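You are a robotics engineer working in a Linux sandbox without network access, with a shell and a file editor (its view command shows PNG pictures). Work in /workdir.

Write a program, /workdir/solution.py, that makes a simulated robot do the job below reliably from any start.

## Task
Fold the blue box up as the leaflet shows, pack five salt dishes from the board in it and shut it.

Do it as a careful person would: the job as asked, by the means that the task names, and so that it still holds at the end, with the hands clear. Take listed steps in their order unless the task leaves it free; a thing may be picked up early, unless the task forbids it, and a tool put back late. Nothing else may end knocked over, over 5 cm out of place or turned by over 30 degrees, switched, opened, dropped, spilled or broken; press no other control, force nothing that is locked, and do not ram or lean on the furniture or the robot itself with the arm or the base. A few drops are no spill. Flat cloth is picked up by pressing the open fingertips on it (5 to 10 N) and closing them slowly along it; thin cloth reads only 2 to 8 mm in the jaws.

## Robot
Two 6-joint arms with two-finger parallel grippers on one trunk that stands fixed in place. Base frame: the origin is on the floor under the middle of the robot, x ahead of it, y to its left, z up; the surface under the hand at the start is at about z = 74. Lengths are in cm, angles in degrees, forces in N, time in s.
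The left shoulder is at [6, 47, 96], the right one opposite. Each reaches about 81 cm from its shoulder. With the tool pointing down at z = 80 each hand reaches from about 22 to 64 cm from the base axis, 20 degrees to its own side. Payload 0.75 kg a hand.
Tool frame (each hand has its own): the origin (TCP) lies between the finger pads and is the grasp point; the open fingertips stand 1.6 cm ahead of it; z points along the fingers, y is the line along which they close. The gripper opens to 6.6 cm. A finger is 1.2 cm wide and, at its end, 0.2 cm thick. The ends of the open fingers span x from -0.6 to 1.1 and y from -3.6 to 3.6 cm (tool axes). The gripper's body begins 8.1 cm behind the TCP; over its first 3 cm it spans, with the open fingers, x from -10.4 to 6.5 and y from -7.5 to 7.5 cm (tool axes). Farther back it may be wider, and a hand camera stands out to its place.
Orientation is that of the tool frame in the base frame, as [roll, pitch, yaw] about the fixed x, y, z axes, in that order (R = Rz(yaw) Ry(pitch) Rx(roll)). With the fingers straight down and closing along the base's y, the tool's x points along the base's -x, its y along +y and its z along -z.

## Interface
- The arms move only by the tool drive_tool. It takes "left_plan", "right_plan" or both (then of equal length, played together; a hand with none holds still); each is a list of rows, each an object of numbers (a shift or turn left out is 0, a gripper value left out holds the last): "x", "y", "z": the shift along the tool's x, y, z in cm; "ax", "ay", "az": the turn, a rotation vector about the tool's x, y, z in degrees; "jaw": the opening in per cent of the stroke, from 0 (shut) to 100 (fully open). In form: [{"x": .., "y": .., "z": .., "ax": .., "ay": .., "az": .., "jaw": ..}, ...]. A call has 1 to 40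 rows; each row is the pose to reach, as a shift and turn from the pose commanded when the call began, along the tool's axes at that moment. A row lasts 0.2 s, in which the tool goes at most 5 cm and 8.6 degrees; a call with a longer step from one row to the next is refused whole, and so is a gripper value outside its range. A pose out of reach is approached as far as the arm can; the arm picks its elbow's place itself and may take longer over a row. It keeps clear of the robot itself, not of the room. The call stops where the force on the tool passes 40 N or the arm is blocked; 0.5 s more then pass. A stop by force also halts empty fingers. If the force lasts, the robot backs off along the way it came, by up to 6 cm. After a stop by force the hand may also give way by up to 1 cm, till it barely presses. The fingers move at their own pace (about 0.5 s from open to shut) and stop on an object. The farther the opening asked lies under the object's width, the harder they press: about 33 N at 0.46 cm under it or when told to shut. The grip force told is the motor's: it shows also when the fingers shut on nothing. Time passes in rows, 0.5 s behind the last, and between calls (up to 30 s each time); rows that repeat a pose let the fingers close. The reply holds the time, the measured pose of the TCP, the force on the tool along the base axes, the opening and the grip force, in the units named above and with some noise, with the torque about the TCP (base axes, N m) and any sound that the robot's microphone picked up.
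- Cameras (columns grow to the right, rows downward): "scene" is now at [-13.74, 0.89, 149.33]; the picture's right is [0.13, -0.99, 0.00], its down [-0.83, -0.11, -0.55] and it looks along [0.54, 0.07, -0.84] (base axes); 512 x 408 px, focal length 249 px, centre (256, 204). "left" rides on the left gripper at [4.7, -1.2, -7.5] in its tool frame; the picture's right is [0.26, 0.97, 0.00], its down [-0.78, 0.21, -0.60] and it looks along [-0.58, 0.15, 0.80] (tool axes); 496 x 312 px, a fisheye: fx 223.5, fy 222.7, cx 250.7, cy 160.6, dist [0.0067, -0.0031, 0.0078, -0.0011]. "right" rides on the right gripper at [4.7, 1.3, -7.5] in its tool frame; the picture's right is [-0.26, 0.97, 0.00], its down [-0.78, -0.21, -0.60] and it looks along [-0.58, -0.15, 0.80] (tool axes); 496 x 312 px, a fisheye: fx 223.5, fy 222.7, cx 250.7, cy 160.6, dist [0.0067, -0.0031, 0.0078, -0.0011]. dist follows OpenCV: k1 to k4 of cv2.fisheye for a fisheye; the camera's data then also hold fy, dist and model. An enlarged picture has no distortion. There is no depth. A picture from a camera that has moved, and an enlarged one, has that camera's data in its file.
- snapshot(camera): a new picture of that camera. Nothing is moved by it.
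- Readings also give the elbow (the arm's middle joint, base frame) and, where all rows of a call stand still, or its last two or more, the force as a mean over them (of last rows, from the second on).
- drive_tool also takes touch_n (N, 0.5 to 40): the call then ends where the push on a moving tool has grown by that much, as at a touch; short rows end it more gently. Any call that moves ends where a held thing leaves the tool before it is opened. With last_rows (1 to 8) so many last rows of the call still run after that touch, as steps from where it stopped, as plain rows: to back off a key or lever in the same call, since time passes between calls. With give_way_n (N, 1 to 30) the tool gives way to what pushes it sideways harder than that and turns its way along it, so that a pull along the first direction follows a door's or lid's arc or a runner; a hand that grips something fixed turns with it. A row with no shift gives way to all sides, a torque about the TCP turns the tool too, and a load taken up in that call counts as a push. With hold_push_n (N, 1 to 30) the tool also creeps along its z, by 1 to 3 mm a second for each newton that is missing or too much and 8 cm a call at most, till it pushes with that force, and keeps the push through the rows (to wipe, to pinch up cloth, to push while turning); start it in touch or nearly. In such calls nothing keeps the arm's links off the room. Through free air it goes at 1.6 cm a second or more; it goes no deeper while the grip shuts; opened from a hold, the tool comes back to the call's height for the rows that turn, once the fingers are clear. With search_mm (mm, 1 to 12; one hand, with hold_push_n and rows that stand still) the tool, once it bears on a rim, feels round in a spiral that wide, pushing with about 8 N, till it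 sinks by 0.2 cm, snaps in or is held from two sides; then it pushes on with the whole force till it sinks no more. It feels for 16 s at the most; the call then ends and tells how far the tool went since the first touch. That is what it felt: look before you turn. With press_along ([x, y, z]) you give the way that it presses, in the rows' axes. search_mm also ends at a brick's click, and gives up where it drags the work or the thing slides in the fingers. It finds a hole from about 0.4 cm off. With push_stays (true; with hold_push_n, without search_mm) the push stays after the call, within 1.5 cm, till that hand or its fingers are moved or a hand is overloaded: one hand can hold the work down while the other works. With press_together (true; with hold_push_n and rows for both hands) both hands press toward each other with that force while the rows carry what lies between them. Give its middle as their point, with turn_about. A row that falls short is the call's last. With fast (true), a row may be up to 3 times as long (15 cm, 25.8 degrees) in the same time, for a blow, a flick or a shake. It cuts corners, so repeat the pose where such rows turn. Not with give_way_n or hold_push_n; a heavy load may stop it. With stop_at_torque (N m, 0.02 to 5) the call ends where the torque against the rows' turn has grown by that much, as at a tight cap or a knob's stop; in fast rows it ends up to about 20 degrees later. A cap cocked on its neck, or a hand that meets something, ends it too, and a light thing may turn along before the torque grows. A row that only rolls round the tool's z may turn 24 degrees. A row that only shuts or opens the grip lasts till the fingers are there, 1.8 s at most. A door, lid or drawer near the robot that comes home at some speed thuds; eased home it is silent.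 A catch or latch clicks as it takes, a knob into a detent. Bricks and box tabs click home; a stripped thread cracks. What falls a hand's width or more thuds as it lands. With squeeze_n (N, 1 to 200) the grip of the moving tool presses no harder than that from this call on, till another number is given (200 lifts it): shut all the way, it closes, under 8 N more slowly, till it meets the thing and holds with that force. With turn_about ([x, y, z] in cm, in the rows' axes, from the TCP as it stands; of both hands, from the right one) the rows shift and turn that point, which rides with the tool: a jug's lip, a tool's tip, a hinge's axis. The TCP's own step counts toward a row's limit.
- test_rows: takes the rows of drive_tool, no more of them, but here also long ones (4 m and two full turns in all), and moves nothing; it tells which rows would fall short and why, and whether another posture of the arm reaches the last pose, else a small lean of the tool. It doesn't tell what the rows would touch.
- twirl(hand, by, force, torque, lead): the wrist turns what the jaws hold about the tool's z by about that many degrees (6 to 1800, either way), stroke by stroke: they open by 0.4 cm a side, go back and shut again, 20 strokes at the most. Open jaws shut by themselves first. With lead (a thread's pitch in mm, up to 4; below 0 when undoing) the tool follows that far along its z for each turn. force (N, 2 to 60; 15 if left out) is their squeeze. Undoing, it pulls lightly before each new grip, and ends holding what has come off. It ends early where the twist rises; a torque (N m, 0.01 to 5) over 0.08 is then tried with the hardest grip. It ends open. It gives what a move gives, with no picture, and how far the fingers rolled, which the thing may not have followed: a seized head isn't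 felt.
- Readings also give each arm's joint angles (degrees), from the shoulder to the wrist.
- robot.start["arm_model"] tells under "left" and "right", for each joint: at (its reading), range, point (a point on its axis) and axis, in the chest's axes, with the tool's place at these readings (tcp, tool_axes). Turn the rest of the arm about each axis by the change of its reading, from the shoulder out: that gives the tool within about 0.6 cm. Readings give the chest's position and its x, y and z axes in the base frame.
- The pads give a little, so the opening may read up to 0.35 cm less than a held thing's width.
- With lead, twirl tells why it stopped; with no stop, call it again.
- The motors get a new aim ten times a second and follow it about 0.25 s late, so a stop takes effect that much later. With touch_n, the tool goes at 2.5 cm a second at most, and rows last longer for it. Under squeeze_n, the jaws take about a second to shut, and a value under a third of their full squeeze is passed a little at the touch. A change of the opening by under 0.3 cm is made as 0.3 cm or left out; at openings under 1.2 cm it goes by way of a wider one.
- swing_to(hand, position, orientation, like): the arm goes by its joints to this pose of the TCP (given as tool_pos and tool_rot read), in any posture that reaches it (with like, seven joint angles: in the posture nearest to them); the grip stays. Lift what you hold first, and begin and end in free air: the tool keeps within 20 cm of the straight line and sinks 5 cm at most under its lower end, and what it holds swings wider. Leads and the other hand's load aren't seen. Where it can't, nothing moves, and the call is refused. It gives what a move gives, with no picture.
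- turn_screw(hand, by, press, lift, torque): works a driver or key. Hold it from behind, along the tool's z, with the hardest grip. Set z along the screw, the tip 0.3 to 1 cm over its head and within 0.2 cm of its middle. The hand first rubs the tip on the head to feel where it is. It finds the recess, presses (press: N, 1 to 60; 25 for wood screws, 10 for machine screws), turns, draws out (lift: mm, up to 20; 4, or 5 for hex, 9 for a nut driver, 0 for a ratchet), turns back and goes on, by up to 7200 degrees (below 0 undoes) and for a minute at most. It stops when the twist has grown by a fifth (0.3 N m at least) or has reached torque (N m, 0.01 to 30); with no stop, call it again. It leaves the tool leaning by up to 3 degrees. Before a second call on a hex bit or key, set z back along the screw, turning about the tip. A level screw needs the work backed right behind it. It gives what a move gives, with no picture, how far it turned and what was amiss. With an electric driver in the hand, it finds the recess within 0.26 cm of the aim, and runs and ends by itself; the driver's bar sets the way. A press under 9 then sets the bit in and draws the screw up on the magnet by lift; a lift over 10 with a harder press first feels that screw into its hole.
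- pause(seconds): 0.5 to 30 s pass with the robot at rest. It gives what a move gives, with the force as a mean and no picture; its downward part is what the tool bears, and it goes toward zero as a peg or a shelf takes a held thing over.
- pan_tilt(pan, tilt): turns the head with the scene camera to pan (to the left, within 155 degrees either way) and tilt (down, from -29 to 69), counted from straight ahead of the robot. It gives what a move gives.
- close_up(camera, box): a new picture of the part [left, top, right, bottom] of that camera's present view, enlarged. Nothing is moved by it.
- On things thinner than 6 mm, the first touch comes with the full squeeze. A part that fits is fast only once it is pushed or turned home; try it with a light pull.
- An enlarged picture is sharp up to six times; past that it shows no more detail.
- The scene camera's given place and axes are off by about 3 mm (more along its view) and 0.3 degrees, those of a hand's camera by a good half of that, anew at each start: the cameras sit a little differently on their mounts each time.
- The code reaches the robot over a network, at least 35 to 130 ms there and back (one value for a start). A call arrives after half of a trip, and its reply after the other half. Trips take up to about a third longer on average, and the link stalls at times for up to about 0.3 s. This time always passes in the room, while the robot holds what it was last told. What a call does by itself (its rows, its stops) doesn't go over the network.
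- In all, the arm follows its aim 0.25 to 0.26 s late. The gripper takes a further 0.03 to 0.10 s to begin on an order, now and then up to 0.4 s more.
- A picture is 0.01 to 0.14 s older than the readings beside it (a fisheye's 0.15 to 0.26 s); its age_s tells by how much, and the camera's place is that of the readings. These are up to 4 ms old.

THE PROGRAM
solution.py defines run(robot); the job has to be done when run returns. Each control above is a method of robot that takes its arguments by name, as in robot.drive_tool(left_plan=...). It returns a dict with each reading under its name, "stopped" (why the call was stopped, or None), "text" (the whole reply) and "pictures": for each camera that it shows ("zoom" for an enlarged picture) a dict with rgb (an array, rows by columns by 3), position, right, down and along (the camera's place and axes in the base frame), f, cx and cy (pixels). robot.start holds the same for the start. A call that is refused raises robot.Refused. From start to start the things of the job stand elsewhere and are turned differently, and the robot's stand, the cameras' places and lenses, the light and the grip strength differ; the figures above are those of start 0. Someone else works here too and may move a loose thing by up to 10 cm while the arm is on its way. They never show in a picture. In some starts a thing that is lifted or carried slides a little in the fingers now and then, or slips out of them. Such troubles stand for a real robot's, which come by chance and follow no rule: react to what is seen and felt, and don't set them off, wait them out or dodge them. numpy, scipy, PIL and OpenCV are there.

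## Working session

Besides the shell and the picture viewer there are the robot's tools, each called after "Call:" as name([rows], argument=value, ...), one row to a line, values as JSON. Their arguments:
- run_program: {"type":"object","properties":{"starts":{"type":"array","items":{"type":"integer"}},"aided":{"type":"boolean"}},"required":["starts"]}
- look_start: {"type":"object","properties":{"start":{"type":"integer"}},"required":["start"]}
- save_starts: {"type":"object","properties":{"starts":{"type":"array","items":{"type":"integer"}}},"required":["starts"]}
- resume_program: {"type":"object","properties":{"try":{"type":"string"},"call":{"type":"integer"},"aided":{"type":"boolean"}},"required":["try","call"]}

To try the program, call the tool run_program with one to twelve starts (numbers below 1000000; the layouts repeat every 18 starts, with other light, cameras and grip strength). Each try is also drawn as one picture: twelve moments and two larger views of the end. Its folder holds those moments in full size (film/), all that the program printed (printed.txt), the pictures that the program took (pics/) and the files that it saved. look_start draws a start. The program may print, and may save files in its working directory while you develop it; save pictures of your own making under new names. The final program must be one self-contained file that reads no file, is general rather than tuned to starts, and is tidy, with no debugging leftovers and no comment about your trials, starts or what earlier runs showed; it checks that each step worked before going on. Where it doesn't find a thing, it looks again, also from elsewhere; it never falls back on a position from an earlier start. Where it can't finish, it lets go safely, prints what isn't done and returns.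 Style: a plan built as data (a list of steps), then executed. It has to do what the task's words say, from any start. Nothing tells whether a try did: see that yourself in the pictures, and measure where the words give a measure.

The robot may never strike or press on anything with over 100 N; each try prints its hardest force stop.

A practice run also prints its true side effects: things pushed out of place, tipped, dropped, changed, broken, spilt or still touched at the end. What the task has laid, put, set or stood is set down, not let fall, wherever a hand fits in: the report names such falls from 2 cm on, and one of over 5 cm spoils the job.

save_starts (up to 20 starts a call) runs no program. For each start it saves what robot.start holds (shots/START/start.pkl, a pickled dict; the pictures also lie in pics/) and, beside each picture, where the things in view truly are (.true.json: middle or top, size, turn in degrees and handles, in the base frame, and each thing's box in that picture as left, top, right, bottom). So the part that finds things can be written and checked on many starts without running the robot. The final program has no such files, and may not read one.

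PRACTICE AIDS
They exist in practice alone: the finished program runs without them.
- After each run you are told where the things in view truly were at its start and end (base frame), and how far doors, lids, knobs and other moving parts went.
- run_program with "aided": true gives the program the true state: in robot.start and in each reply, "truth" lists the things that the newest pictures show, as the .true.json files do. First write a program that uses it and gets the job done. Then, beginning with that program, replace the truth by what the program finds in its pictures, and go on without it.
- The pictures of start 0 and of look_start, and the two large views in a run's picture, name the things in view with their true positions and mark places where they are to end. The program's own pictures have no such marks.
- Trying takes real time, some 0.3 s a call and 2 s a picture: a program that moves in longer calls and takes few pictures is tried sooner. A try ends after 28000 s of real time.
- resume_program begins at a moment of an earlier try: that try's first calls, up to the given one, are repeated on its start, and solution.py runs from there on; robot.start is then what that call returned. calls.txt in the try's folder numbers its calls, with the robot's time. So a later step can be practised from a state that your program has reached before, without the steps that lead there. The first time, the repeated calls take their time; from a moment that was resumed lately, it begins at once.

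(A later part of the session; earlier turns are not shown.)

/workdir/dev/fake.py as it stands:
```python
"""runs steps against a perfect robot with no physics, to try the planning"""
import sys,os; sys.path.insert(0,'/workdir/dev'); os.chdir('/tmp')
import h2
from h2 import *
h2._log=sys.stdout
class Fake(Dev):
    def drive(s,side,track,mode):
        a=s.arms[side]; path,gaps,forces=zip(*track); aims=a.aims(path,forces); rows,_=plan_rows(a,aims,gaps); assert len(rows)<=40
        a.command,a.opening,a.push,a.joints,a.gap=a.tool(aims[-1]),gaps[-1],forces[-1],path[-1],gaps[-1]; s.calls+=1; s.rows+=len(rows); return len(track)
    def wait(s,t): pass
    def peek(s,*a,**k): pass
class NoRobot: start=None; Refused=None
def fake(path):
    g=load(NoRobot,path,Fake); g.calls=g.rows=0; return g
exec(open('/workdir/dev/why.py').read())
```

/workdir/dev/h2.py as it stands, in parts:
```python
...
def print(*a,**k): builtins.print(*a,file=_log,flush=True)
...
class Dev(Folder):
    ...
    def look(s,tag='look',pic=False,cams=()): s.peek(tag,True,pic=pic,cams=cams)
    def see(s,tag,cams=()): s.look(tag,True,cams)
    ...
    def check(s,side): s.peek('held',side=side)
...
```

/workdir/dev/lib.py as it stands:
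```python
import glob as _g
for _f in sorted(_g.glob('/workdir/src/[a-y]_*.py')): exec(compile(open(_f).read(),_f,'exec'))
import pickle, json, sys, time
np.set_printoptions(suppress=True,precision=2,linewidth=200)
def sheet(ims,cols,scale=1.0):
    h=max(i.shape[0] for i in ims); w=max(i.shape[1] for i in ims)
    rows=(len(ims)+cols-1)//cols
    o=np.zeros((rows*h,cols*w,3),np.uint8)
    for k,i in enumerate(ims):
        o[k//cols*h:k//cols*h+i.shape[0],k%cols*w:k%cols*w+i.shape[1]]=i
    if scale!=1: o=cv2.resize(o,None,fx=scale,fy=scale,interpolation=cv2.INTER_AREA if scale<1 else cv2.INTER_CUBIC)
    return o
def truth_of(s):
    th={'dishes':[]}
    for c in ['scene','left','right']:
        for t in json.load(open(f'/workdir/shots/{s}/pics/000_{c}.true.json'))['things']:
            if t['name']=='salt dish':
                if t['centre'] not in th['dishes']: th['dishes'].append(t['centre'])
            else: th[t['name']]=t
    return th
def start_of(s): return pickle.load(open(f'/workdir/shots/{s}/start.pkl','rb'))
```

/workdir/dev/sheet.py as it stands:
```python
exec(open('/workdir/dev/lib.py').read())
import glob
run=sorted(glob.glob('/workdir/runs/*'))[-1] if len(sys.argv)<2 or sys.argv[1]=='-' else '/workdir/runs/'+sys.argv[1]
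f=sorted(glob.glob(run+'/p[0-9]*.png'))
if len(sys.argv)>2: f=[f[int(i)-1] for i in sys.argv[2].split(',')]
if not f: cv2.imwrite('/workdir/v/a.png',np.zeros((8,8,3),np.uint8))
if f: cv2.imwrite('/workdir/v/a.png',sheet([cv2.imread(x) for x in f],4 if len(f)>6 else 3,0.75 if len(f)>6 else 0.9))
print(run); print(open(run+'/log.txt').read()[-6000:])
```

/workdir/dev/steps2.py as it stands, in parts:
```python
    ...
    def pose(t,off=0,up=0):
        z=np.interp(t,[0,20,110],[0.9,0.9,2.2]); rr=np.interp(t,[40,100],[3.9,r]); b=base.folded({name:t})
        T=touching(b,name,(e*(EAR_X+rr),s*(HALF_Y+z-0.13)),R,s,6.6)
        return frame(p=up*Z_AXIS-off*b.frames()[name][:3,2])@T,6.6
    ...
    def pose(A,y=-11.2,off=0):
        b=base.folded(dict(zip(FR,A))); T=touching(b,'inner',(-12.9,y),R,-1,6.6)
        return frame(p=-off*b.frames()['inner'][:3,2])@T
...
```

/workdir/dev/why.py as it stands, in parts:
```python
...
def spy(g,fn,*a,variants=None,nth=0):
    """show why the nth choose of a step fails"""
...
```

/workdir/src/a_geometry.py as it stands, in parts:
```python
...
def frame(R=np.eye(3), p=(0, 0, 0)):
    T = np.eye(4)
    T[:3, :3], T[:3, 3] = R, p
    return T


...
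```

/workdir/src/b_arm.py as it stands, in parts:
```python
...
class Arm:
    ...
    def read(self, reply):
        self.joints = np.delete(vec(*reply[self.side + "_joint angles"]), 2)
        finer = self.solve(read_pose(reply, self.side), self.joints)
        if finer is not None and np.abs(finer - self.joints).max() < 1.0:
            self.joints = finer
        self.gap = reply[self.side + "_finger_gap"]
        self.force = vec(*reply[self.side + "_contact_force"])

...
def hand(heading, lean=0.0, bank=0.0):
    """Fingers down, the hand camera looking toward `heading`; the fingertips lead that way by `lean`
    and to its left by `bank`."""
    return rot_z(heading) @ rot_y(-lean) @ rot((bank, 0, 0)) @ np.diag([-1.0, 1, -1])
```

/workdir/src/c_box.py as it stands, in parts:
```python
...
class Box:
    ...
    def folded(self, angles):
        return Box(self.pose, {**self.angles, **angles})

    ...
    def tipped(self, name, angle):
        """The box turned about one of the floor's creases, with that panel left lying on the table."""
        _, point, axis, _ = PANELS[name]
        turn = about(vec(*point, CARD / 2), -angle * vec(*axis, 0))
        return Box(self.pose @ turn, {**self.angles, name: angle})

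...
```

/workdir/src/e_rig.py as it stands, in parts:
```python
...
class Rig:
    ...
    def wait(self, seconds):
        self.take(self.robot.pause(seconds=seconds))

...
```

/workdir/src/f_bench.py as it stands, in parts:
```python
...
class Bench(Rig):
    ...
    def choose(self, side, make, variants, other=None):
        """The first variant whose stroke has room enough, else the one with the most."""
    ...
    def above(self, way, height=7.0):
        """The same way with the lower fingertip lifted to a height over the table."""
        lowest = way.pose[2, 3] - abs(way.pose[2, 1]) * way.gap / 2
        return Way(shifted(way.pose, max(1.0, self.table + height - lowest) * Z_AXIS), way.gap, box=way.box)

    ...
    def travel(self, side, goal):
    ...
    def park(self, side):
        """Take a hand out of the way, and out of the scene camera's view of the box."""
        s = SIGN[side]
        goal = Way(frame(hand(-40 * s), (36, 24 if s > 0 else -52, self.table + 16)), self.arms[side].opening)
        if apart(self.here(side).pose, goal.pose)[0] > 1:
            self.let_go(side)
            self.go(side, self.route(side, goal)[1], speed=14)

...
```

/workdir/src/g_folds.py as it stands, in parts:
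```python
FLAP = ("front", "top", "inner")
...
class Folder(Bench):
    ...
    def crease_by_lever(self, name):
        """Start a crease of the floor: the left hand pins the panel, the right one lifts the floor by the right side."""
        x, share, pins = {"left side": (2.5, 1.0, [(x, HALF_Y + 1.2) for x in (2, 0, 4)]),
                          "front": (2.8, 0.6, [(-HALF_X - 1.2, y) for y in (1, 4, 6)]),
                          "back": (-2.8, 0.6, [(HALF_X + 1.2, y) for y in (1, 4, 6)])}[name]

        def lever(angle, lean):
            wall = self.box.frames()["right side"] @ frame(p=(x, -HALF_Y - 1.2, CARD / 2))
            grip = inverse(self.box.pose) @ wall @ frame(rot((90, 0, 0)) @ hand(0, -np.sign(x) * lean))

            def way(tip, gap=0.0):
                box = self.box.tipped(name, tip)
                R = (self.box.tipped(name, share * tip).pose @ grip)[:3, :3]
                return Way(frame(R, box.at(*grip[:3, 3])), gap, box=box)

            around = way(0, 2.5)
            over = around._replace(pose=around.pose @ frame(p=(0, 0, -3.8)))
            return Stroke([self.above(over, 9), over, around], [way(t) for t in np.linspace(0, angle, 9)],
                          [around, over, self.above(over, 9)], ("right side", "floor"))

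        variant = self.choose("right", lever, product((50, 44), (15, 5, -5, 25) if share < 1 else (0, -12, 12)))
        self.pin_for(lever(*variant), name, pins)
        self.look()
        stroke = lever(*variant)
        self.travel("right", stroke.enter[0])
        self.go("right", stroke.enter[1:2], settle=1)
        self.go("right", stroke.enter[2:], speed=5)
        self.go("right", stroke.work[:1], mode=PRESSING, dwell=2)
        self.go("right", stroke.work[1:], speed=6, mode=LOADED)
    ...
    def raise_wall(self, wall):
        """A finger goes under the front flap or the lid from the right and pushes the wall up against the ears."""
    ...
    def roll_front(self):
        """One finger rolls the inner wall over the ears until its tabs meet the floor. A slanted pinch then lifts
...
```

```bash
cd /workdir; cat dev/steps2.py | head -120; cat dev/why.py; ls runs | tail -5; ls shots/8 shots/8/pics; cat shots/8/pics/000_scene.true.json | head -c 5000
```

```text
from harness import *
def on(g,crease,t,base=None): return (base or g.box).folded({crease:t}).frames()[crease]
def overbend(g,side,peak=152,bank=30):
    s=SIGN[side]; f=s*3.3; R=hand(0,0,-s*bank)
    arc=lambda t,r,n=0: at(g,(0,s*(HALF_Y+r*cosd(t)+n*sind(t)),0.14+r*sind(t)-n*cosd(t)),R,f)
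    g.go(side,arc(20,5.2),arc(1.5,4.6),speed=5,fine=1)
    g.go(side,arc(4,3.8),*[arc(t,3.1,0.15) for t in np.linspace(18,peak,21)],speed=5,mode=STIFF,fine=1); g.robot.pause(seconds=8); look(g,'over',side=side,finger=f)
    g.go(side,*[arc(t,3.1,0.15) for t in np.arange(peak,69,-10)],arc(70,6),speed=8); look(g,'rel',side=side,finger=f)
def ear(g,side,e,gap=1.9,r=2.8,z=2.2,wait=6,bank=8):
    """the shut fingers start the ear, then the inner finger takes it on and the jaws pinch it against the wall"""
    s=SIGN[side]; W=5.0; name=side+(' front' if e<0 else ' back')+' ear'
    side_angle=g.box.angles[side+' side']
    def arc(t,r,n,z,w,b):
        y0=HALF_Y+(z-0.13)*cosd(side_angle)
        return at(g,(e*(EAR_X+r*cosd(t)+n*sind(t)),s*(y0-r*sind(t)+n*cosd(t)),z),hand(0,0,-s*b),-s*w/2),w
    t0=g.box.angles[name]
    rise(g,side,7); g.swing(side,arc(t0,3.7,1.3,7,0,30)[0],0); g.go(side,arc(t0,3.9,1.3,0.9,0,30),fine=1)
    g.go(side,*[arc(t,3.9,0.3+0.5*sind(t),0.9+max(0,t-5)/55,0,30) for t in np.linspace(t0,35,5)],speed=5,mode=STIFF); print(ang(g,side+' side',name),rel(g,side))
    g.go(side,*[arc(t,3.9,0.3+0.5*sind(t),0.9+max(0,t-5)/55,0,30) for t in np.linspace(45,65,3)],speed=5,mode=STIFF); look(g,'start',side=side)
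    if g.box.angles[name]<45: raise Trouble('ear')
    g.go(side,arc(68,r,0.9,z,0,bank),arc(68,r,0.9,z,W,bank),speed=5,mode=STIFF)
    g.go(side,*[arc(t,r,0.3+0.6*sind(t),z,W,bank) for t in np.linspace(80,125,5)],speed=5,mode=STIFF); look(g,'sweep',side=side,finger=-s*W/2)
    y0=HALF_Y+(z-0.13)*cosd(side_angle)
    P=lambda w,o=0.2,z=z: (at(g,(e*(EAR_X-r),s*(y0+o),z-w*sind(bank)),hand(0,0,-s*bank),s*w/2),w)
    g.go(side,P(3.2),P(gap),speed=3,mode=STIFF,hold=2); g.robot.pause(seconds=wait); look(g,'pinch',side=side,finger=s*gap/2)
    g.go(side,P(W,1.0),speed=5); g.go(side,P(W,1.0,7.5)); look(g,'rel')
def ear(g,side,e,peak=150,bank=30,wait=6,r=3.3,lean=0):
    s=SIGN[side]; name=side+(' front' if e<0 else ' back')+' ear'; R=hand(0,lean,-s*bank)
    base=g.box.folded({}); t0=base.angles[name]
    def pose(t,off=0,up=0):
        z=np.interp(t,[0,20,110],[0.9,0.9,2.2]); rr=np.interp(t,[40,100],[3.9,r]); b=base.folded({name:t})
        T=touching(b,name,(e*(EAR_X+rr),s*(HALF_Y+z-0.13)),R,s,6.6)
        return frame(p=up*Z_AXIS-off*b.frames()[name][:3,2])@T,6.6
    rise(g,side,7); g.swing(side,pose(t0,1.0,6)[0],6.6); g.go(side,pose(t0,1.0),fine=1); txt=''
    for a,b in ((t0,35),(35,70),(70,100),(100,125),(125,peak)):
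        g.go(side,*[pose(t) for t in np.linspace(a,b,5)[1:]],speed=5,mode=STIFF); txt+=' %d:%s'%(b,ang(g,side+' side',name))
        if g.reply['stopped']: print(txt); look(g,'stop'); raise Trouble('stop')
    print(txt); g.robot.pause(seconds=wait); look(g,'over',side=side,finger=s*3.3)
    g.go(side,*[pose(t) for t in np.arange(peak-10,79,-10)],pose(75,0.5),pose(75,0.5,5),speed=6); look(g,'rel')
FR=('front','top','inner')
def peel(g,side,name,P,out,path,bank=42,skew=0,F=4.5,pre=0.15,chase=0.15,wait=3):
    """path: list of angle dicts"""
    a=g.arms[side]; s=SIGN[side]; out=unit(vec(*out,0)); P=vec(*P,0.1)+0.5*abs(sind(skew))*out; f=s*3.3; box=g.box.folded({})
    R=box.pose[:3,:3]@hand(np.degrees(np.arctan2(out[1],out[0]))-90*s+skew,0,-s*bank)
    fr=lambda A: box.folded(A).frames()[name]
    pose=lambda A,d,h=0: frame(R,apply(fr(A),P+d*out)+h*Z_AXIS)@frame(p=(0,-f,0))
    push=lambda A: -F*fr(A)[:3,:3]@out
    err=lambda A: (a.tip()[:3,3]-pose(A,0)[:3,3])@box.pose[:3,:3]
    rise(g,side); g.swing(side,pose({},0.5,8),6.6); g.go(side,pose({},0.4,0.7),fine=2)
    g.go(side,pose({},0.4,-0.25),speed=2,mode=SOFT); e=err({}); txt='land %s'%e; P[2]+=e[2]+0.02
    g.go(side,pose({},0.3),pose({},-0.05),speed=2,mode=SOFT); txt+=' edge %s'%err({})
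    g.go(side,(pose({},-pre),None,push({})),speed=2,mode=SOFT); txt+=' push %s'%err({})
    for k,A in enumerate(path):
        g.go(side,(pose(A,-pre-chase*(k+1)/len(path)),None,push(A)),speed=2,mode=STIFF); txt+=' %s'%err(A)
    print(txt); g.robot.pause(seconds=wait); look(g,'lift',side=side,finger=f)
    g.go(side,pose(A,0),pose(A,1.3),speed=5,mode=SOFT); look(g,'rel',side=side,finger=f)
def raise_front(g,wait=5):
    side='right'; R=hand(0,0,20); base=g.box.folded({}); A0=vec(*[base.angles[n] for n in FR])
    def pose(A,y=-11.2,off=0):
        b=base.folded(dict(zip(FR,A))); T=touching(b,'inner',(-12.9,y),R,-1,6.6)
        return frame(p=-off*b.frames()['inner'][:3,2])@T
    T=pose(A0,off=0.3); T[2,3]=max(T[2,3],base.pose[2,3]+0.25+3.3*sind(30)); print('under',apply(inverse(base.pose)@T,(0,-3.3,0)))
    out=frame(p=-3*base.pose[:3,1])
    g.go(side,out@T,fine=1); g.go(side,T,speed=4); txt=''
    A1=vec(92,35,28); t0=0.1
    for t in (0.35,0.7,1):
        g.go(side,*[pose(A0+(A1-A0)*u) for u in np.linspace(t0,t,5)[1:]],speed=6,mode=STIFF); t0=t; txt+=' %s'%ang(g,*FR)
    print(txt); g.robot.pause(seconds=wait); look(g,'up',side=side,finger=-3.3)
    g.go(side,*[pose(A0+(A1-A0)*u) for u in (0.85,0.7,0.55)],out@pose(A0+(A1-A0)*0.55),speed=6); look(g,'rel')
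def roll(g,y=-4,lean=5,spot=-13.2):
    side='right'; base=g.box.folded({}); A0=vec(*[base.angles[n] for n in FR])
    def pose(A,off=0,up=0):
        S=A[1]+A[2]; tilt=np.interp(S,[0,60,100,165],[15,18,18,0]); R=hand(90,lean,-tilt)
        b=base.folded(dict(zip(FR,A))); T=touching(b,'inner',(spot,y),R,-1,0.0)
        T=frame(p=up*Z_AXIS-off*b.frames()['inner'][:3,2])@T
        x=apply(inverse(base.pose),T[:3,3])[0]; gap=max(0,(x+HALF_X+0.17)/cosd(tilt))
        return T@frame(p=(0,gap/2,0)),gap
    rise(g,side,11); g.swing(side,pose(A0,0.8,5)[0],0); g.go(side,pose(A0,0.8),fine=1); txt=''
    prev=A0
    for A in (vec(90,max(A0[1],25),max(A0[2],22)),vec(90,45,45),vec(90,60,60),vec(90,75,75),vec(90,86,86)):
        g.go(side,*[pose(prev+(A-prev)*u) for u in np.linspace(0,1,6)[1:]],speed=5,mode=STIFF); prev=A
        look(g,'roll %s'%A,P=(-3,0,2),mag=4,side=side); print(g.arms[side].gap)
    T=pose(vec(90,90,90))[0]
    g.go(side,(T,0.6),speed=3,mode=STIFF,hold=3); g.robot.pause(seconds=2); look(g,'pinch',side=side)
    g.go(side,(T,3.0),speed=3); rise(g,side,9); look(g,'rel')
def near(g,side,f,tag,w=36):
    a=g.arms[side]; v=View(g.robot.start['pictures'][side] if side in g.robot.start.get('pictures',{}) else g.robot.snapshot(camera=side)['pictures'][side],a.eye(a.joints))
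    u=v.project(apply(a.tip(),(0,f,0)))
    r=g.robot.close_up(camera=side,box=[int(u[0]-w),int(u[1]-w*0.63),int(u[0]+w),int(u[1]+w*0.63)]); g.truth=r.get('truth'); _k=sys.modules['harness']._k; _k[0]+=1
    im=r['pictures']['zoom']['rgb'][:,:,::-1].copy(); cv2.putText(im,tag,(5,20),0,0.6,(0,0,255),2); cv2.imwrite('p%02d.png'%_k[0],im)
def grip_wall(g,side,wall,x=0,z=1.4):
    s=SIGN[wall]; t=g.box.angles[wall+' side']; R=hand(0,0,-s*(90-t))
    P=apply(inverse(g.box.pose)@g.box.frames()[wall+' side'],(x,s*(HALF_Y+z),CARD/2))
    rise(g,side,9); g.swing(side,at(g,P,R)@frame(p=(0,0,-7)),2.5); g.go(side,at(g,P,R)@frame(p=(0,0,-3.5)),fine=1); g.go(side,at(g,P,R),speed=5,fine=1)
    g.go(side,(at(g,P,R),0),mode=SOFT,hold=2); return at(g,P,R)
def pitched(g,T,X,deg):
    return about(apply(g.box.pose,(X,0,0)),deg*g.box.pose[:3,1])@T
def under_front(g,side,A,y=11.2,X=-12.9,base=None,heading=-15):
    s=SIGN[side]; R=hand(heading*s,0,-30*s)
    return touching((base or g.box).folded(dict(zip(FR,A))),'inner',(X,s*y),R,s,6.6)
def grip_wall(g,side,wall,x=0,z=1.2,lean=0):
    s=SIGN[wall]; t=g.box.angles[wall+' side']; R=rot((-s*(90-t),0,0))@hand(0,lean)
    P=apply(inverse(g.box.pose)@g.box.frames()[wall+' side'],(x,s*(HALF_Y+z),CARD/2))
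    rise(g,side,9); g.swing(side,frame(p=(0,0,7))@at(g,P,R),2.5); g.go(side,frame(p=(0,0,3.5))@at(g,P,R),fine=1); g.go(side,at(g,P,R),speed=5,fine=1)
    g.go(side,(at(g,P,R),0),mode=SOFT,hold=2); return at(g,P,R)
def rock(g,T,X,degs,lift=0.2,side='right',wait=5):
    base=g.box.folded({}); f=lambda d: frame(p=(0,0,lift*min(1,abs(d)/10)))@about(apply(base.pose,(X,0,0)),d*base.pose[:3,1])@T
    d0=0
    for d in degs:
        g.go(side,*[f(u) for u in np.linspace(d0,d,4)[1:]],speed=5,mode=STIFF); d0=d
        if d==degs[-1]: g.robot.pause(seconds=wait)
        look(g,'pitch %d'%d,side=side,mag=3); print(g.arms[side].strain); g.box.pose=base.pose
    g.go(side,*[f(u) for u in np.linspace(d0,0,8)[1:]],speed=5,mode=STIFF); look(g,'back',side=side)
def rock(g,T,X,degs,lift=0.0,side='right',wait=5,share=0.6):
    base=g.box.folded({})
    def f(d):
        P=about(apply(base.pose,(X,0,0)),d*base.pose[:3,1])@T
        return frame(rot(share*d*base.pose[:3,1])@T[:3,:3],P[:3,3]+(0,0,lift*min(1,abs(d)/10)))
    d0=0
    for d in degs:
def why(g,side,ways,other=None,touched=()):
    arm=g.arms[side]
    for k,way in enumerate(ways):
        q=arm.joints_for(way.pose)
        if q is None: print(k,'no IK'); continue
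        limbs, points = arm.limbs(q), apply(way.pose, hand_points(way.gap))
        d=dict(ease=1.5*arm.ease(q),plate=np.maximum(points[:, 0] - PLATE_EDGE, points[:, 2] - PLATE_TOP).min() - 0.7,table=points[-len(BODY):, 2].min() - g.table)
        d['things']=np.min(hand_distance(way.pose, way.gap, g.things))
        if other is not None:
            d['other']=np.min(hand_distance(way.pose, way.gap, other[0])); d['olimb']=np.min(hand_distance(way.pose, way.gap, other[1])) - LINK_RADIUS
        if way.box is not None:
            card, meant = way.box.points(touched); fingers, body = hand_distance(way.pose, way.gap, card)
            d['body']=body.min(); d['fing']=fingers[~meant].min()+(1.0 if touched else 0)
        bad={k:round(float(v),1) for k,v in d.items() if v<1}
        if bad: print(k,q.round(),bad)
class Spy(Exception): pass
def spy(g,fn,*a,variants=None,nth=0):
    """show why the nth choose of a step fails"""
    real=g.choose; n=[0]
    def choose(side,make,vs,other=None):
        if n[0]<nth: n[0]+=1; return real(side,make,vs,other)
        vs=list(vs)
        for v in (variants or vs[:1]):
            s=make(*v); print('variant',v); why(g,side,all_ways(s),other,s.touched)
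        raise Spy
    g.choose=choose
    try: fn(*a)
    except Spy: pass
    del g.choose
059_start8
060_start8
061_start8
062_start8
063_start8
shots/8:
pics
start.pkl

shots/8/pics:
000_left.json
000_left.png
000_left.true.json
000_right.json
000_right.png
000_right.true.json
000_scene.json
000_scene.png
000_scene.true.json
{"time_s": 0.0, "things": [{"name": "blue box", "centre": [35.4, -13.8, 74.1], "size": [26.3, 12.3, 0.3], "yaw": -86.0, "tilt": 0, "foot_top_z": [74.0, 74.3], "box": [251, 223, 318, 253]}, {"name": "salt dish", "centre": [46.4, 22.6, 76.4], "size": [4.1, 4.1, 2.4], "yaw": -100.0, "tilt": 0, "foot_top_z": [75.2, 77.6], "box": [195, 211, 205, 220]}, {"name": "blue box inside", "top": [35.6, -13.8, 74.3], "size": [23.6, 8.6], "yaw": -86.0}, {"name": "salt dish", "centre": [33.2, 17.3, 76.4], "size": [4.1, 4.1, 2.4], "yaw": -100.0, "tilt": 0, "foot_top_z": [75.2, 77.6], "box": [203, 235, 214, 246]}, {"name": "salt dish", "centre": [38.5, 24.0, 76.4], "size": [4.1, 4.1, 2.4], "yaw": -100.0, "tilt": 0, "foot_top_z": [75.2, 77.6], "box": [189, 225, 199, 235]}, {"name": "salt dish", "centre": [41.1, 15.8, 76.4], "size": [4.1, 4.1, 2.4], "yaw": -100.0, "tilt": 0, "foot_top_z": [75.2, 77.6], "box": [209, 220, 219, 230]}, {"name": "salt dish", "centre": [30.6, 25.5, 76.4], "size": [4.1, 4.1, 2.4], "yaw": -100.0, "tilt": 0, "foot_top_z": [75.2, 77.6], "box": [182, 241, 193, 252]}, {"name": "board", "centre": [37.8, 20.3, 74.6], "size": [16.0, 25.0, 1.2], "yaw": -100.0, "tilt": 0, "foot_top_z": [74.0, 75.2], "box": [174, 209, 229, 264]}, {"name": "blue box left side", "centre": [34.2, 1.3, 74.1], "moves": "turns", "axis": [1.0, 0.08, 0.0], "pivot": [34.4, -0.7, 74.1], "now": 0.0, "shut_open": [90.0, 0.0], "box": [243, 229, 254, 253]}, {"name": "blue box left back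 ear", "centre": [42.3, 1.9, 74.1], "handles": [[43.9, 1.2, 74.1]], "moves": "turns", "axis": [0.08, -1.0, 0.0], "pivot": [40.0, 1.8, 74.1], "now": 0.0, "shut_open": [90.0, 0.0], "box": [243, 220, 251, 229]}, {"name": "blue box left front ear", "centre": [26.0, 0.6, 74.1], "handles": [[24.3, -0.3, 74.1]], "moves": "turns", "axis": [-0.08, 1.0, 0.0], "pivot": [28.4, 0.9, 74.1], "now": 0.0, "shut_open": [90.0, 0.0], "box": [245, 253, 255, 265]}, {"name": "blue box back wall", "centre": [43.5, -13.1, 74.1], "moves": "turns", "axis": [0.08, -1.0, 0.0], "pivot": [41.6, -13.3, 74.1], "now": -0.0, "shut_open": [90.0, 0.0], "box": [251, 216, 310, 228]}, {"name": "blue box front wall", "centre": [27.3, -14.4, 74.1], "moves": "turns", "axis": [-0.08, 1.0, 0.0], "pivot": [29.3, -14.2, 74.1], "now": -0.0, "shut_open": [90.0, 0.0], "box": [254, 247, 321, 263]}, {"name": "blue box wall top", "centre": [25.0, -14.6, 74.1], "moves": "turns", "axis": [-0.08, 1.0, 0.0], "pivot": [25.4, -14.5, 74.1], "now": -0.0, "shut_open": [90.0, 0.0], "box": [256, 256, 321, 264]}, {"name": "blue box inner wall", "centre": [22.8, -14.8, 74.1], "handles": [[21.7, -14.8, 74.1]], "moves": "turns", "axis": [-0.08, 1.0, 0.0], "pivot": [24.7, -14.6, 74.1], "now": 0.0, "shut_open": [90.0, 0.0], "box": [256, 257, 323, 268]}, {"name": "blue box left lid wing", "centre": [50.3, 1.6, 74.1], "handles": [[51.0, 2.5, 74.1]], "moves": "turns", "axis": [1.0, 0.08, 0.0], "pivot": [50.1, 0.1, 74.1], "now": 0.0, "shut_open": [90.0, 0.0], "box": [243, 203, 252, 220]}]}
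```

View /workdir/v/leaf.png

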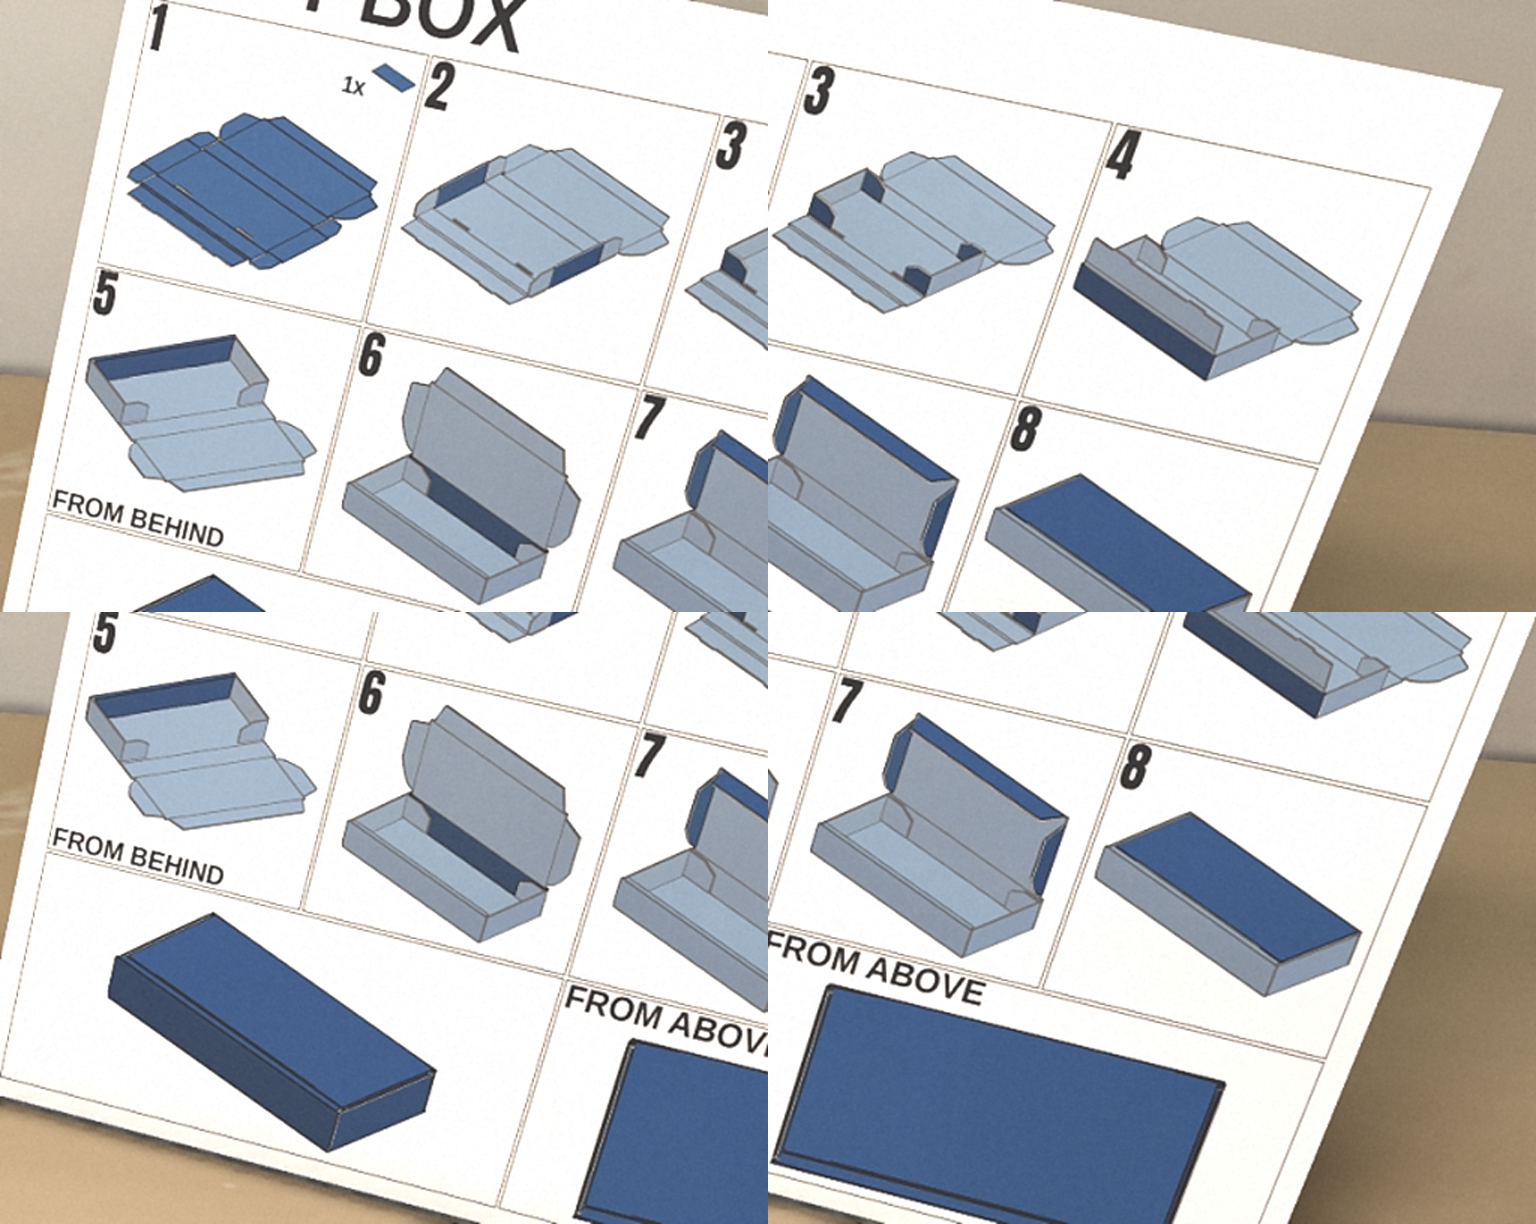

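```bash
cd /workdir; cat > /tmp/t.py <<'E'
exec(open('/workdir/dev/fake.py').read())
g=fake('063_start8/c314'); g.box=g.box.folded({'front':90,'top':83,'inner':97}); print(g.box.pose[:3,3],g.box.angles)
g.holding['left']=None
spy(g,g.crease_by_lever,'back',variants=[((7.34,y),t,l,b) for y in (4,9) for t in (0,25) for l in (24,36) for b in (0,)],nth=1)
E
python3 /tmp/t.py
```

```text
[ 35.68 -16.54  74.12] {'front': 90, 'top': 83, 'inner': 97, 'back': 0.0, 'lid': 0.0, 'tuck': -0.0, 'left side': 90.5, 'left front ear': 89.5, 'left back ear': 84.3, 'left wing': 1.1, 'right side': 90.6, 'right front ear': 90.5, 'right back ear': 90.1, 'right wing': 0.0}
   right lever 1.5 [50 -5]
variant ((7.34, 4), 0, 24, 0)
0 no IK
1 no IK
2 no IK
3 no IK
4 no IK
variant ((7.34, 4), 0, 36, 0)
1 [58. 63. 49. -1. 32. -1.] {'body': 0.7}
2 [58. 64. 49. -1. 31. -1.] {'body': -1.9}
3 [58. 64. 49. -1. 31. -1.] {'body': -0.9}
4 [58. 64. 49. -1. 31. -1.] {'body': -0.6}
variant ((7.34, 4), 25, 24, 0)
0 no IK
1 no IK
2 no IK
3 no IK
4 no IK
variant ((7.34, 4), 25, 36, 0)
0 [ 64.  62.  40. -24.  48.  40.] {'ease': 0.2}
1 [ 64.  67.  40. -26.  44.  43.] {'ease': 0.2, 'body': 1.0}
2 [ 64.  69.  39. -27.  43.  43.] {'ease': -0.2, 'body': -2.5}
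3 [ 64.  69.  39. -27.  43.  43.] {'ease': -0.2, 'body': -0.6}
4 [ 64.  69.  39. -27.  43.  43.] {'ease': -0.2, 'body': 0.3}
variant ((7.34, 9), 0, 24, 0)
1 [56. 59. 52. -1. 45. -1.] {'fing': 0.7}
2 [56. 60. 52. -1. 44. -1.] {'body': -1.1, 'fing': 0.6}
3 [56. 60. 52. -1. 44. -1.] {'body': -0.5, 'fing': 0.6}
4 [56. 60. 52. -1. 44. -1.] {'fing': 0.7}
variant ((7.34, 9), 0, 36, 0)
1 [56. 53. 69. -1. 22. -1.] {'fing': 0.7}
2 [56. 54. 69. -1. 21. -1.] {'body': -1.3, 'fing': -0.0}
3 [56. 54. 69. -1. 21. -1.] {'body': -1.2, 'fing': 0.3}
4 [56. 54. 69. -1. 21. -1.] {'body': 0.5, 'fing': 0.4}
variant ((7.34, 9), 25, 24, 0)
0 [ 60.  57.  45. -15.  57.  32.] {'ease': 0.8}
1 [ 60.  62.  46. -16.  51.  34.] {'ease': 0.9, 'fing': 0.7}
2 [ 60.  63.  46. -16.  50.  35.] {'ease': 0.9, 'body': -1.7, 'fing': 0.1}
3 [ 60.  63.  46. -16.  50.  35.] {'ease': 0.9, 'body': -1.1, 'fing': 0.8}
4 [ 60.  63.  46. -16.  50.  35.] {'ease': 0.9, 'body': 0.2, 'fing': 0.5}
variant ((7.34, 9), 25, 36, 0)
1 [ 62.  56.  64. -34.  33.  53.] {'body': 0.8, 'fing': 0.7}
2 [ 62.  57.  63. -35.  32.  54.] {'body': -2.1, 'fing': -0.2}
3 [ 62.  57.  63. -35.  32.  54.] {'body': -1.0, 'fing': -0.1}
4 [ 62.  57.  63. -35.  32.  54.] {'body': -1.2, 'fing': 0.5}
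```

```bash
cd /workdir; python3 - <<'E'
import re
p='src/g_folds.py'; s=open(p).read()
s=s.replace('''        x, share, pins = {"left side": (2.5, 1.0, [(x, HALF_Y + 1.2) for x in (2, 0, 4)]),
                          "front": (2.8, 0.6, [(-HALF_X - 1.2, y) for y in (1, 4, 6)]),
                          "back": (-2.8, 0.6, [(HALF_X + 1.2, y) for y in (1, 4, 6)])}[name]
''','''        x, share, angles, pins = {"left side": (2.5, 1.0, (50, 44), [(x, HALF_Y + 1.2) for x in (2, 0, 4)]),
                                  "front": (2.8, 0.6, (50, 44), [(-HALF_X - 1.2, y) for y in (1, 4, 6)]),
                                  "back": (-2.8, 0.6, (35,), [(HALF_X + 2.4, y) for y in (5, 8, 11)])}[name]
''')
s=s.replace('product((50, 44), (15, 5, -5, 25) if share','product(angles, (15, 5, -5, 25) if share')
open(p,'w').write(s)
E
cat > dev/x1.py <<'E'
def job(g):
    g.focus=(-4,0,2); g.mag=5; g.check=lambda side: g.peek('held',side=side,pic=False); h=g.hold_for; g.hold_for=lambda *a,**k:None
    g.roll_front(); g.hold_for=h; g.box=g.box.folded({'front':90,'top':83,'inner':97}); g.focus=(5,0,2); g.mag=3.5; g.see('rolled',('right',)); print(g.heard)
    g.check=lambda side: g.peek('held',side=side)
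    g.crease_by_lever('back'); g.box=g.box.folded({'back':15}); g.see('levered')
    g.raise_wall('back'); g.see('raised')
E
cat > /tmp/t.py <<'E'
exec(open('/workdir/dev/fake.py').read()); exec(open('/workdir/dev/x1.py').read()); g=fake('059_start8/c247'); job(g); print(g.calls,g.rows)
E
time python3 /tmp/t.py
```

```text
   right roll 1.0 [-8.  5.]

   right lever 1.4 [35  5]
   left pin 0.5 [  8.5  11.  -50.   36.    0. ]Traceback (most recent call last):
    return bound(*args, **kwds)
numpy._core._exceptions._UFuncNoLoopError: ufunc 'multiply' did not contain a loop with signature matching types (dtype('<U32'), dtype('float64')) -> None

During handling of the above exception, another exception occurred:

Traceback (most recent call last):
  File "/tmp/t.py", line 1, in <module>
    exec(open('/workdir/dev/fake.py').read()); exec(open('/workdir/dev/x1.py').read()); g=fake('059_start8/c247'); job(g); print(g.calls,g.rows)
                                                                                                                   ~~~^^^
  File "<string>", line 6, in job
  File "/workdir/src/g_folds.py", line 193, in raise_wall
    variant = self.choose("right", under_flap, product(spots, (30, 24, 40), headings, leans))
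  File "/workdir/src/f_bench.py", line 40, in choose
    self.note(side, make.__name__, best)
    ~~~~~~~~~^^^^^^^^^^^^^^^^^^^^^^^^^^^
  File "/workdir/dev/h2.py", line 22, in note
    def note(s,*w): print('  ',*[('%.1f %s'%(x[0],np.round(np.hstack(x[1]),1)) if isinstance(x,tuple) else x) for x in w])
                                                  ~~~~~~~~^^^^^^^^^^^^^^^^^^^
numpy._core._exceptions._UFuncNoLoopError: ufunc 'multiply' did not contain a loop with signature matching types (dtype('<U32'), dtype('float64')) -> None

real	0m1.931s
user	0m1.871s
sys	0m0.092s
```

```bash
cd /workdir; python3 - <<'E'
p='src/g_folds.py'; s=open(p).read()
s=s.replace('''        x, share, angles, pins = {"left side": (2.5, 1.0, (50, 44), [(x, HALF_Y + 1.2) for x in (2, 0, 4)]),
                                  "front": (2.8, 0.6, (50, 44), [(-HALF_X - 1.2, y) for y in (1, 4, 6)]),
                                  "back": (-2.8, 0.6, (35,), [(HALF_X + 2.4, y) for y in (5, 8, 11)])}[name]
''','''        x, share, pins = {"left side": (2.5, 1.0, [(x, HALF_Y + 1.2) for x in (2, 0, 4)]),
                          "front": (2.8, 0.6, [(-HALF_X - 1.2, y) for y in (1, 4, 6)])}[name]
''')
s=s.replace('product(angles, (15, 5, -5, 25) if share','product((50, 44), (15, 5, -5, 25) if share')
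s+='''
    def crease_back(self):
        """Start the back wall's crease: take the box by its front wall and tip it over that crease."""
        def tipping(angle, y, lean):
            def way(tip, gap=0.0):
                box = self.box.tipped("back", tip)
                return Way(box.pose @ frame(hand(90, lean, np.interp(tip, (0, 12), (0, -7))), (-HALF_X + 0.3, y, 1.2)),
                           gap, box=box)

            around = way(0, 3.0)
            return Stroke([self.above(around, 8), self.above(around, 5), around],
                          [way(t) for t in np.linspace(0, angle, 11)], [around, self.above(around, 8)],
                          FLAP + ("right front ear", "floor"))

        self.park("left")
        self.look()
        stroke = tipping(*self.choose("right", tipping, product((42, 34), (-5, -8), (5, 15, -5))))
        self.travel("right", stroke.enter[0])
        self.go("right", stroke.enter[1:], speed=6, settle=1)
        self.go("right", stroke.work[:1], mode=PRESSING, dwell=2)
        self.go("right", stroke.work[1:], speed=6, mode=LOADED)
        self.wait(6)
        self.check("right")
        self.go("right", stroke.work[-2::-1], speed=8, mode=LOADED)
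        self.go("right", stroke.leave, mode=PRESSING)
'''
open(p,'w').write(s)
p='dev/h2.py'; s=open(p).read()
s=s.replace("np.round(np.hstack(x[1]),1))","[v if isinstance(v,str) else np.round(v,1).tolist() if not (isinstance(v,tuple) and isinstance(v[0],str)) else v for v in x[1]])")
open(p,'w').write(s)
E
cat > dev/x1.py <<'E'
def job(g):
    g.focus=(-4,0,2); g.mag=5; g.check=lambda side: g.peek('held',side=side,pic=False); h=g.hold_for; g.hold_for=lambda *a,**k:None
    g.roll_front(); g.hold_for=h; g.box=g.box.folded({'front':90,'top':83,'inner':97}); g.focus=(5,0,2); g.mag=3.5; g.see('rolled',('right',)); print(g.heard)
    g.check=lambda side: g.peek('held',side=side)
    g.crease_back(); g.box=g.box.folded({'back':15}); g.see('levered')
    g.raise_wall('back'); g.see('raised')
E
time python3 /tmp/t.py 2>&1 | tail -20
```

```text
   right roll 1.0 [-8.0, 5]

   right tipping 1.5 [42, -5, 5]
   right under_flap 0.6 [('right wing', 14.5, -14.3), 40, 0, 24]
   left holder 0.1 [3.5, [-1.0, 7.5], 25, 24]
36 398
real	0m2.511s
user	0m2.381s
sys	0m0.134s
```

Call:
resume_program(try="059_start8", call=247, aided=true)

```text
start 8: the program ran to its end; ended at 641 s after 67 calls; force stops 0; side effects: gift box is still touched; picture: runs/064_start8/film.png
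truly, at the start (base frame, cm): blue box middle [35.4, -13.8, 74.1], turned -86.0 degrees; salt dish middle [46.4, 22.6, 76.4], turned -100.0 degrees; blue box inside top [35.6, -13.8, 74.3], turned -86.0 degrees; salt dish middle [33.2, 17.3, 76.4], turned -100.0 degrees; salt dish middle [38.5, 24.0, 76.4], turned -100.0 degrees; salt dish middle [41.1, 15.8, 76.4], turned -100.0 degrees; salt dish middle [30.6, 25.5, 76.4], turned -100.0 degrees; board middle [37.8, 20.3, 74.6], turned -100.0 degrees; blue box left side middle [34.2, 1.3, 74.1], turned to 0.0 degrees (shut 90.0, open 0.0); blue box left back ear middle [42.3, 1.9, 74.1], turned to 0.0 degrees (shut 90.0, open 0.0); blue box left front ear middle [26.0, 0.6, 74.1], turned to 0.0 degrees (shut 90.0, open 0.0); blue box back wall middle [43.5, -13.1, 74.1], turned to -0.0 degrees (shut 90.0, open 0.0); blue box front wall middle [27.3, -14.4, 74.1], turned to -0.0 degrees (shut 90.0, open 0.0); blue box wall top middle [25.0, -14.6, 74.1], turned to -0.0 degrees (shut 90.0, open 0.0); blue box inner wall middle [22.8, -14.8, 74.1], turned to 0.0 degrees (shut 90.0, open 0.0); blue box left lid wing middle [50.3, 1.6, 74.1], turned to 0.0 degrees (shut 90.0, open 0.0)
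truly, at the end (base frame, cm): blue box middle [37.8, -16.2, 74.1], turned -79.0 degrees; salt dish middle [46.4, 22.6, 76.4], turned -100.0 degrees; blue box inside top [38.0, -16.2, 74.3], turned -79.0 degrees; salt dish middle [33.2, 17.3, 76.4], turned -100.0 degrees; salt dish middle [38.5, 24.0, 76.4], turned -100.0 degrees; salt dish middle [41.1, 15.8, 76.4], turned -100.0 degrees; salt dish middle [30.6, 25.5, 76.4], turned -100.0 degrees; blue box left front ear middle [29.7, -6.8, 76.2], turned to 84.4 degrees (shut 90.0, open 0.0); blue box left side middle [35.2, -3.2, 76.1], turned to 87.6 degrees (shut 90.0, open 0.0); blue box left back ear middle [41.6, -4.2, 76.2], turned to 84.3 degrees (shut 90.0, open 0.0); blue box front wall middle [30.0, -17.8, 75.0], turned to 24.6 degrees (shut 90.0, open 0.0); blue box wall top middle [28.2, -18.1, 76.1], turned to 57.3 degrees (shut 90.0, open 0.0); blue box inner wall middle [28.0, -18.2, 78.3], turned to 1.4 degrees (shut 90.0, open 0.0); blue box back wall middle [45.8, -14.6, 74.1], turned to 0.0 degrees (shut 90.0, open 0.0); blue box right lid wing middle [56.2, -26.9, 74.2], turned to -0.1 degrees (shut 90.0, open 0.0); blue box right back ear middle [45.6, -25.7, 76.0], turned to 89.9 degrees (shut 90.0, open 0.0)
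truly, parts that move: blue box left side turns from 90 (shut) to 0 (open) degrees: 0 at the start, 0 to 88.2 on the way, 87.6 at the end; blue box left back ear turns from 90 (shut) to 0 (open) degrees: 0 at the start, 0 to 84.3 on the way, 84.3 at the end; blue box left front ear turns from 90 (shut) to 0 (open) degrees: 0 at the start, 0 to 84.9 on the way, 84.4 at the end; blue box back wall turns from 90 (shut) to 0 (open) degrees: -0 at the start, -0 to 0.1 on the way, 0 at the end; blue box front wall turns from 90 (shut) to 0 (open) degrees: -0 at the start, -0 to 48.2 on the way, 24.6 at the end; blue box wall top turns from 90 (shut) to 0 (open) degrees: -0 at the start, -0 to 99.8 on the way, 57.3 at the end; blue box inner wall turns from 90 (shut) to 0 (open) degrees: 0 at the start, -0.3 to 6 on the way, 1.4 at the end; blue box left lid wing turns from 90 (shut) to 0 (open) degrees: 0 at the start, 0 to 1.1 on the way, 1.1 at the end
```

```bash
cd /workdir; python3 dev/sheet.py
```

```text
/workdir/runs/064_start8
   right roll 1.0 [-8.0, 5]
[248] look [35.8, -16.6] 3 tilt 0 | front=48 ls=88 lfe=85 lbe=84 rs=90 rfe=89
[254] held [37.8, -16.3] 9 tilt 0 | front=19 top=100 rs=87 rfe=79 tip [-6.54 -8.06  2.03] F [-21. -12.  14.] gap 0.23
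[256] held [37.8, -16.3] 9 tilt 0 | top=94 inner=2 tip [-6.58 -8.05  2.11] F [10.  6. -2.] gap 0.23
[258] held [37.8, -16.3] 9 tilt 0 | front=18 top=99 inner=6 tip [-6.6  -8.04  2.01] F [-12.  -7.   9.] gap 0.23
[260] held [37.8, -16.4] 9 tilt 0 | front=3 top=88 inner=2 rs=92 rfe=88 tip [-6.66 -7.9   0.48] F [-6.  0. 14.] gap 1.26
[262] held [38.0, -16.4] 10 tilt 0 | front=22 top=91 tip [-6.36 -7.85  1.83] F [-12.  -6.   7.] gap 0.29
[264] held [38.0, -16.4] 10 tilt 0 | front=27 top=86 tip [-6.26 -7.83  2.1 ] F [13.  9. -6.] gap 0.29
[266] held [38.0, -16.4] 10 tilt 0 | front=24 top=96 tip [-6.46 -7.75  1.93] F [-7. -3.  6.] gap 0.27
[268] held [38.0, -16.4] 10 tilt 0 | front=4 top=84 tip [-6.52 -7.97  0.53] F [-3. -1. 12.] gap 1.20
[270] held [38.0, -16.4] 10 tilt 0 | front=22 top=92 tip [-6.4  -7.85  1.8 ] F [-12.  -6.   6.] gap 0.27
[272] held [38.0, -16.4] 10 tilt 0 | front=24 top=90 tip [-6.35 -7.85  1.9 ] F [11.  7. -6.] gap 0.27
[274] held [38.0, -16.4] 10 tilt 0 | top=97 tip [-6.39 -7.84  1.88] F [-10.  -6.   9.] gap 0.27
[276] held [38.0, -16.4] 10 tilt 0 | front=6 top=85 tip [-6.27 -7.89  0.63] F [-6. -4. 13.] gap 1.39
[278] held [38.2, -16.4] 11 tilt 0 | front=22 top=91 tip [-6.22 -7.84  1.8 ] F [-12.  -5.   7.] gap 0.29
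[280] held [38.1, -16.4] 11 tilt 0 | front=27 top=86 tip [-6.14 -7.78  2.07] F [14. 10. -7.] gap 0.29
[282] held [38.0, -16.4] 10 tilt 0 | front=24 top=95 tip [-6.34 -7.74  1.96] F [-9. -3.  8.] gap 0.27
[284] held [38.0, -16.4] 10 tilt 0 | front=3 top=85 tip [-6.49 -7.92  0.49] F [-3. -2. 12.] gap 1.07
[287] rolled [38.1, -16.4] 10 tilt 0 | front=27 top=58

[290] look [37.9, -16.5] 11 tilt 0 | rbe=90
   right tipping 1.5 [42, -5, 5]
[297] held [37.9, -16.5] 11 tilt 0 | front=25 tip [-1.84 -5.14  9.02] F [-13.  -7.   2.] gap 0.00
[300] levered [37.9, -16.5] 11 tilt 0 | 
   right under_flap 0.6 [('right wing', 14.5, -14.3), 40, 0, 24]
   left holder 0.6 [6.6, [-1.0, 6.0], 25, 24]
[306] look [37.8, -16.4] 11 tilt 0 | 
[312] held [37.8, -16.2] 11 tilt 0 |  tip [  6.05 -11.94  10.41] F [10.  2. -6.] gap 6.59
[314] raised [37.8, -16.2] 11 tilt 0 | 
```

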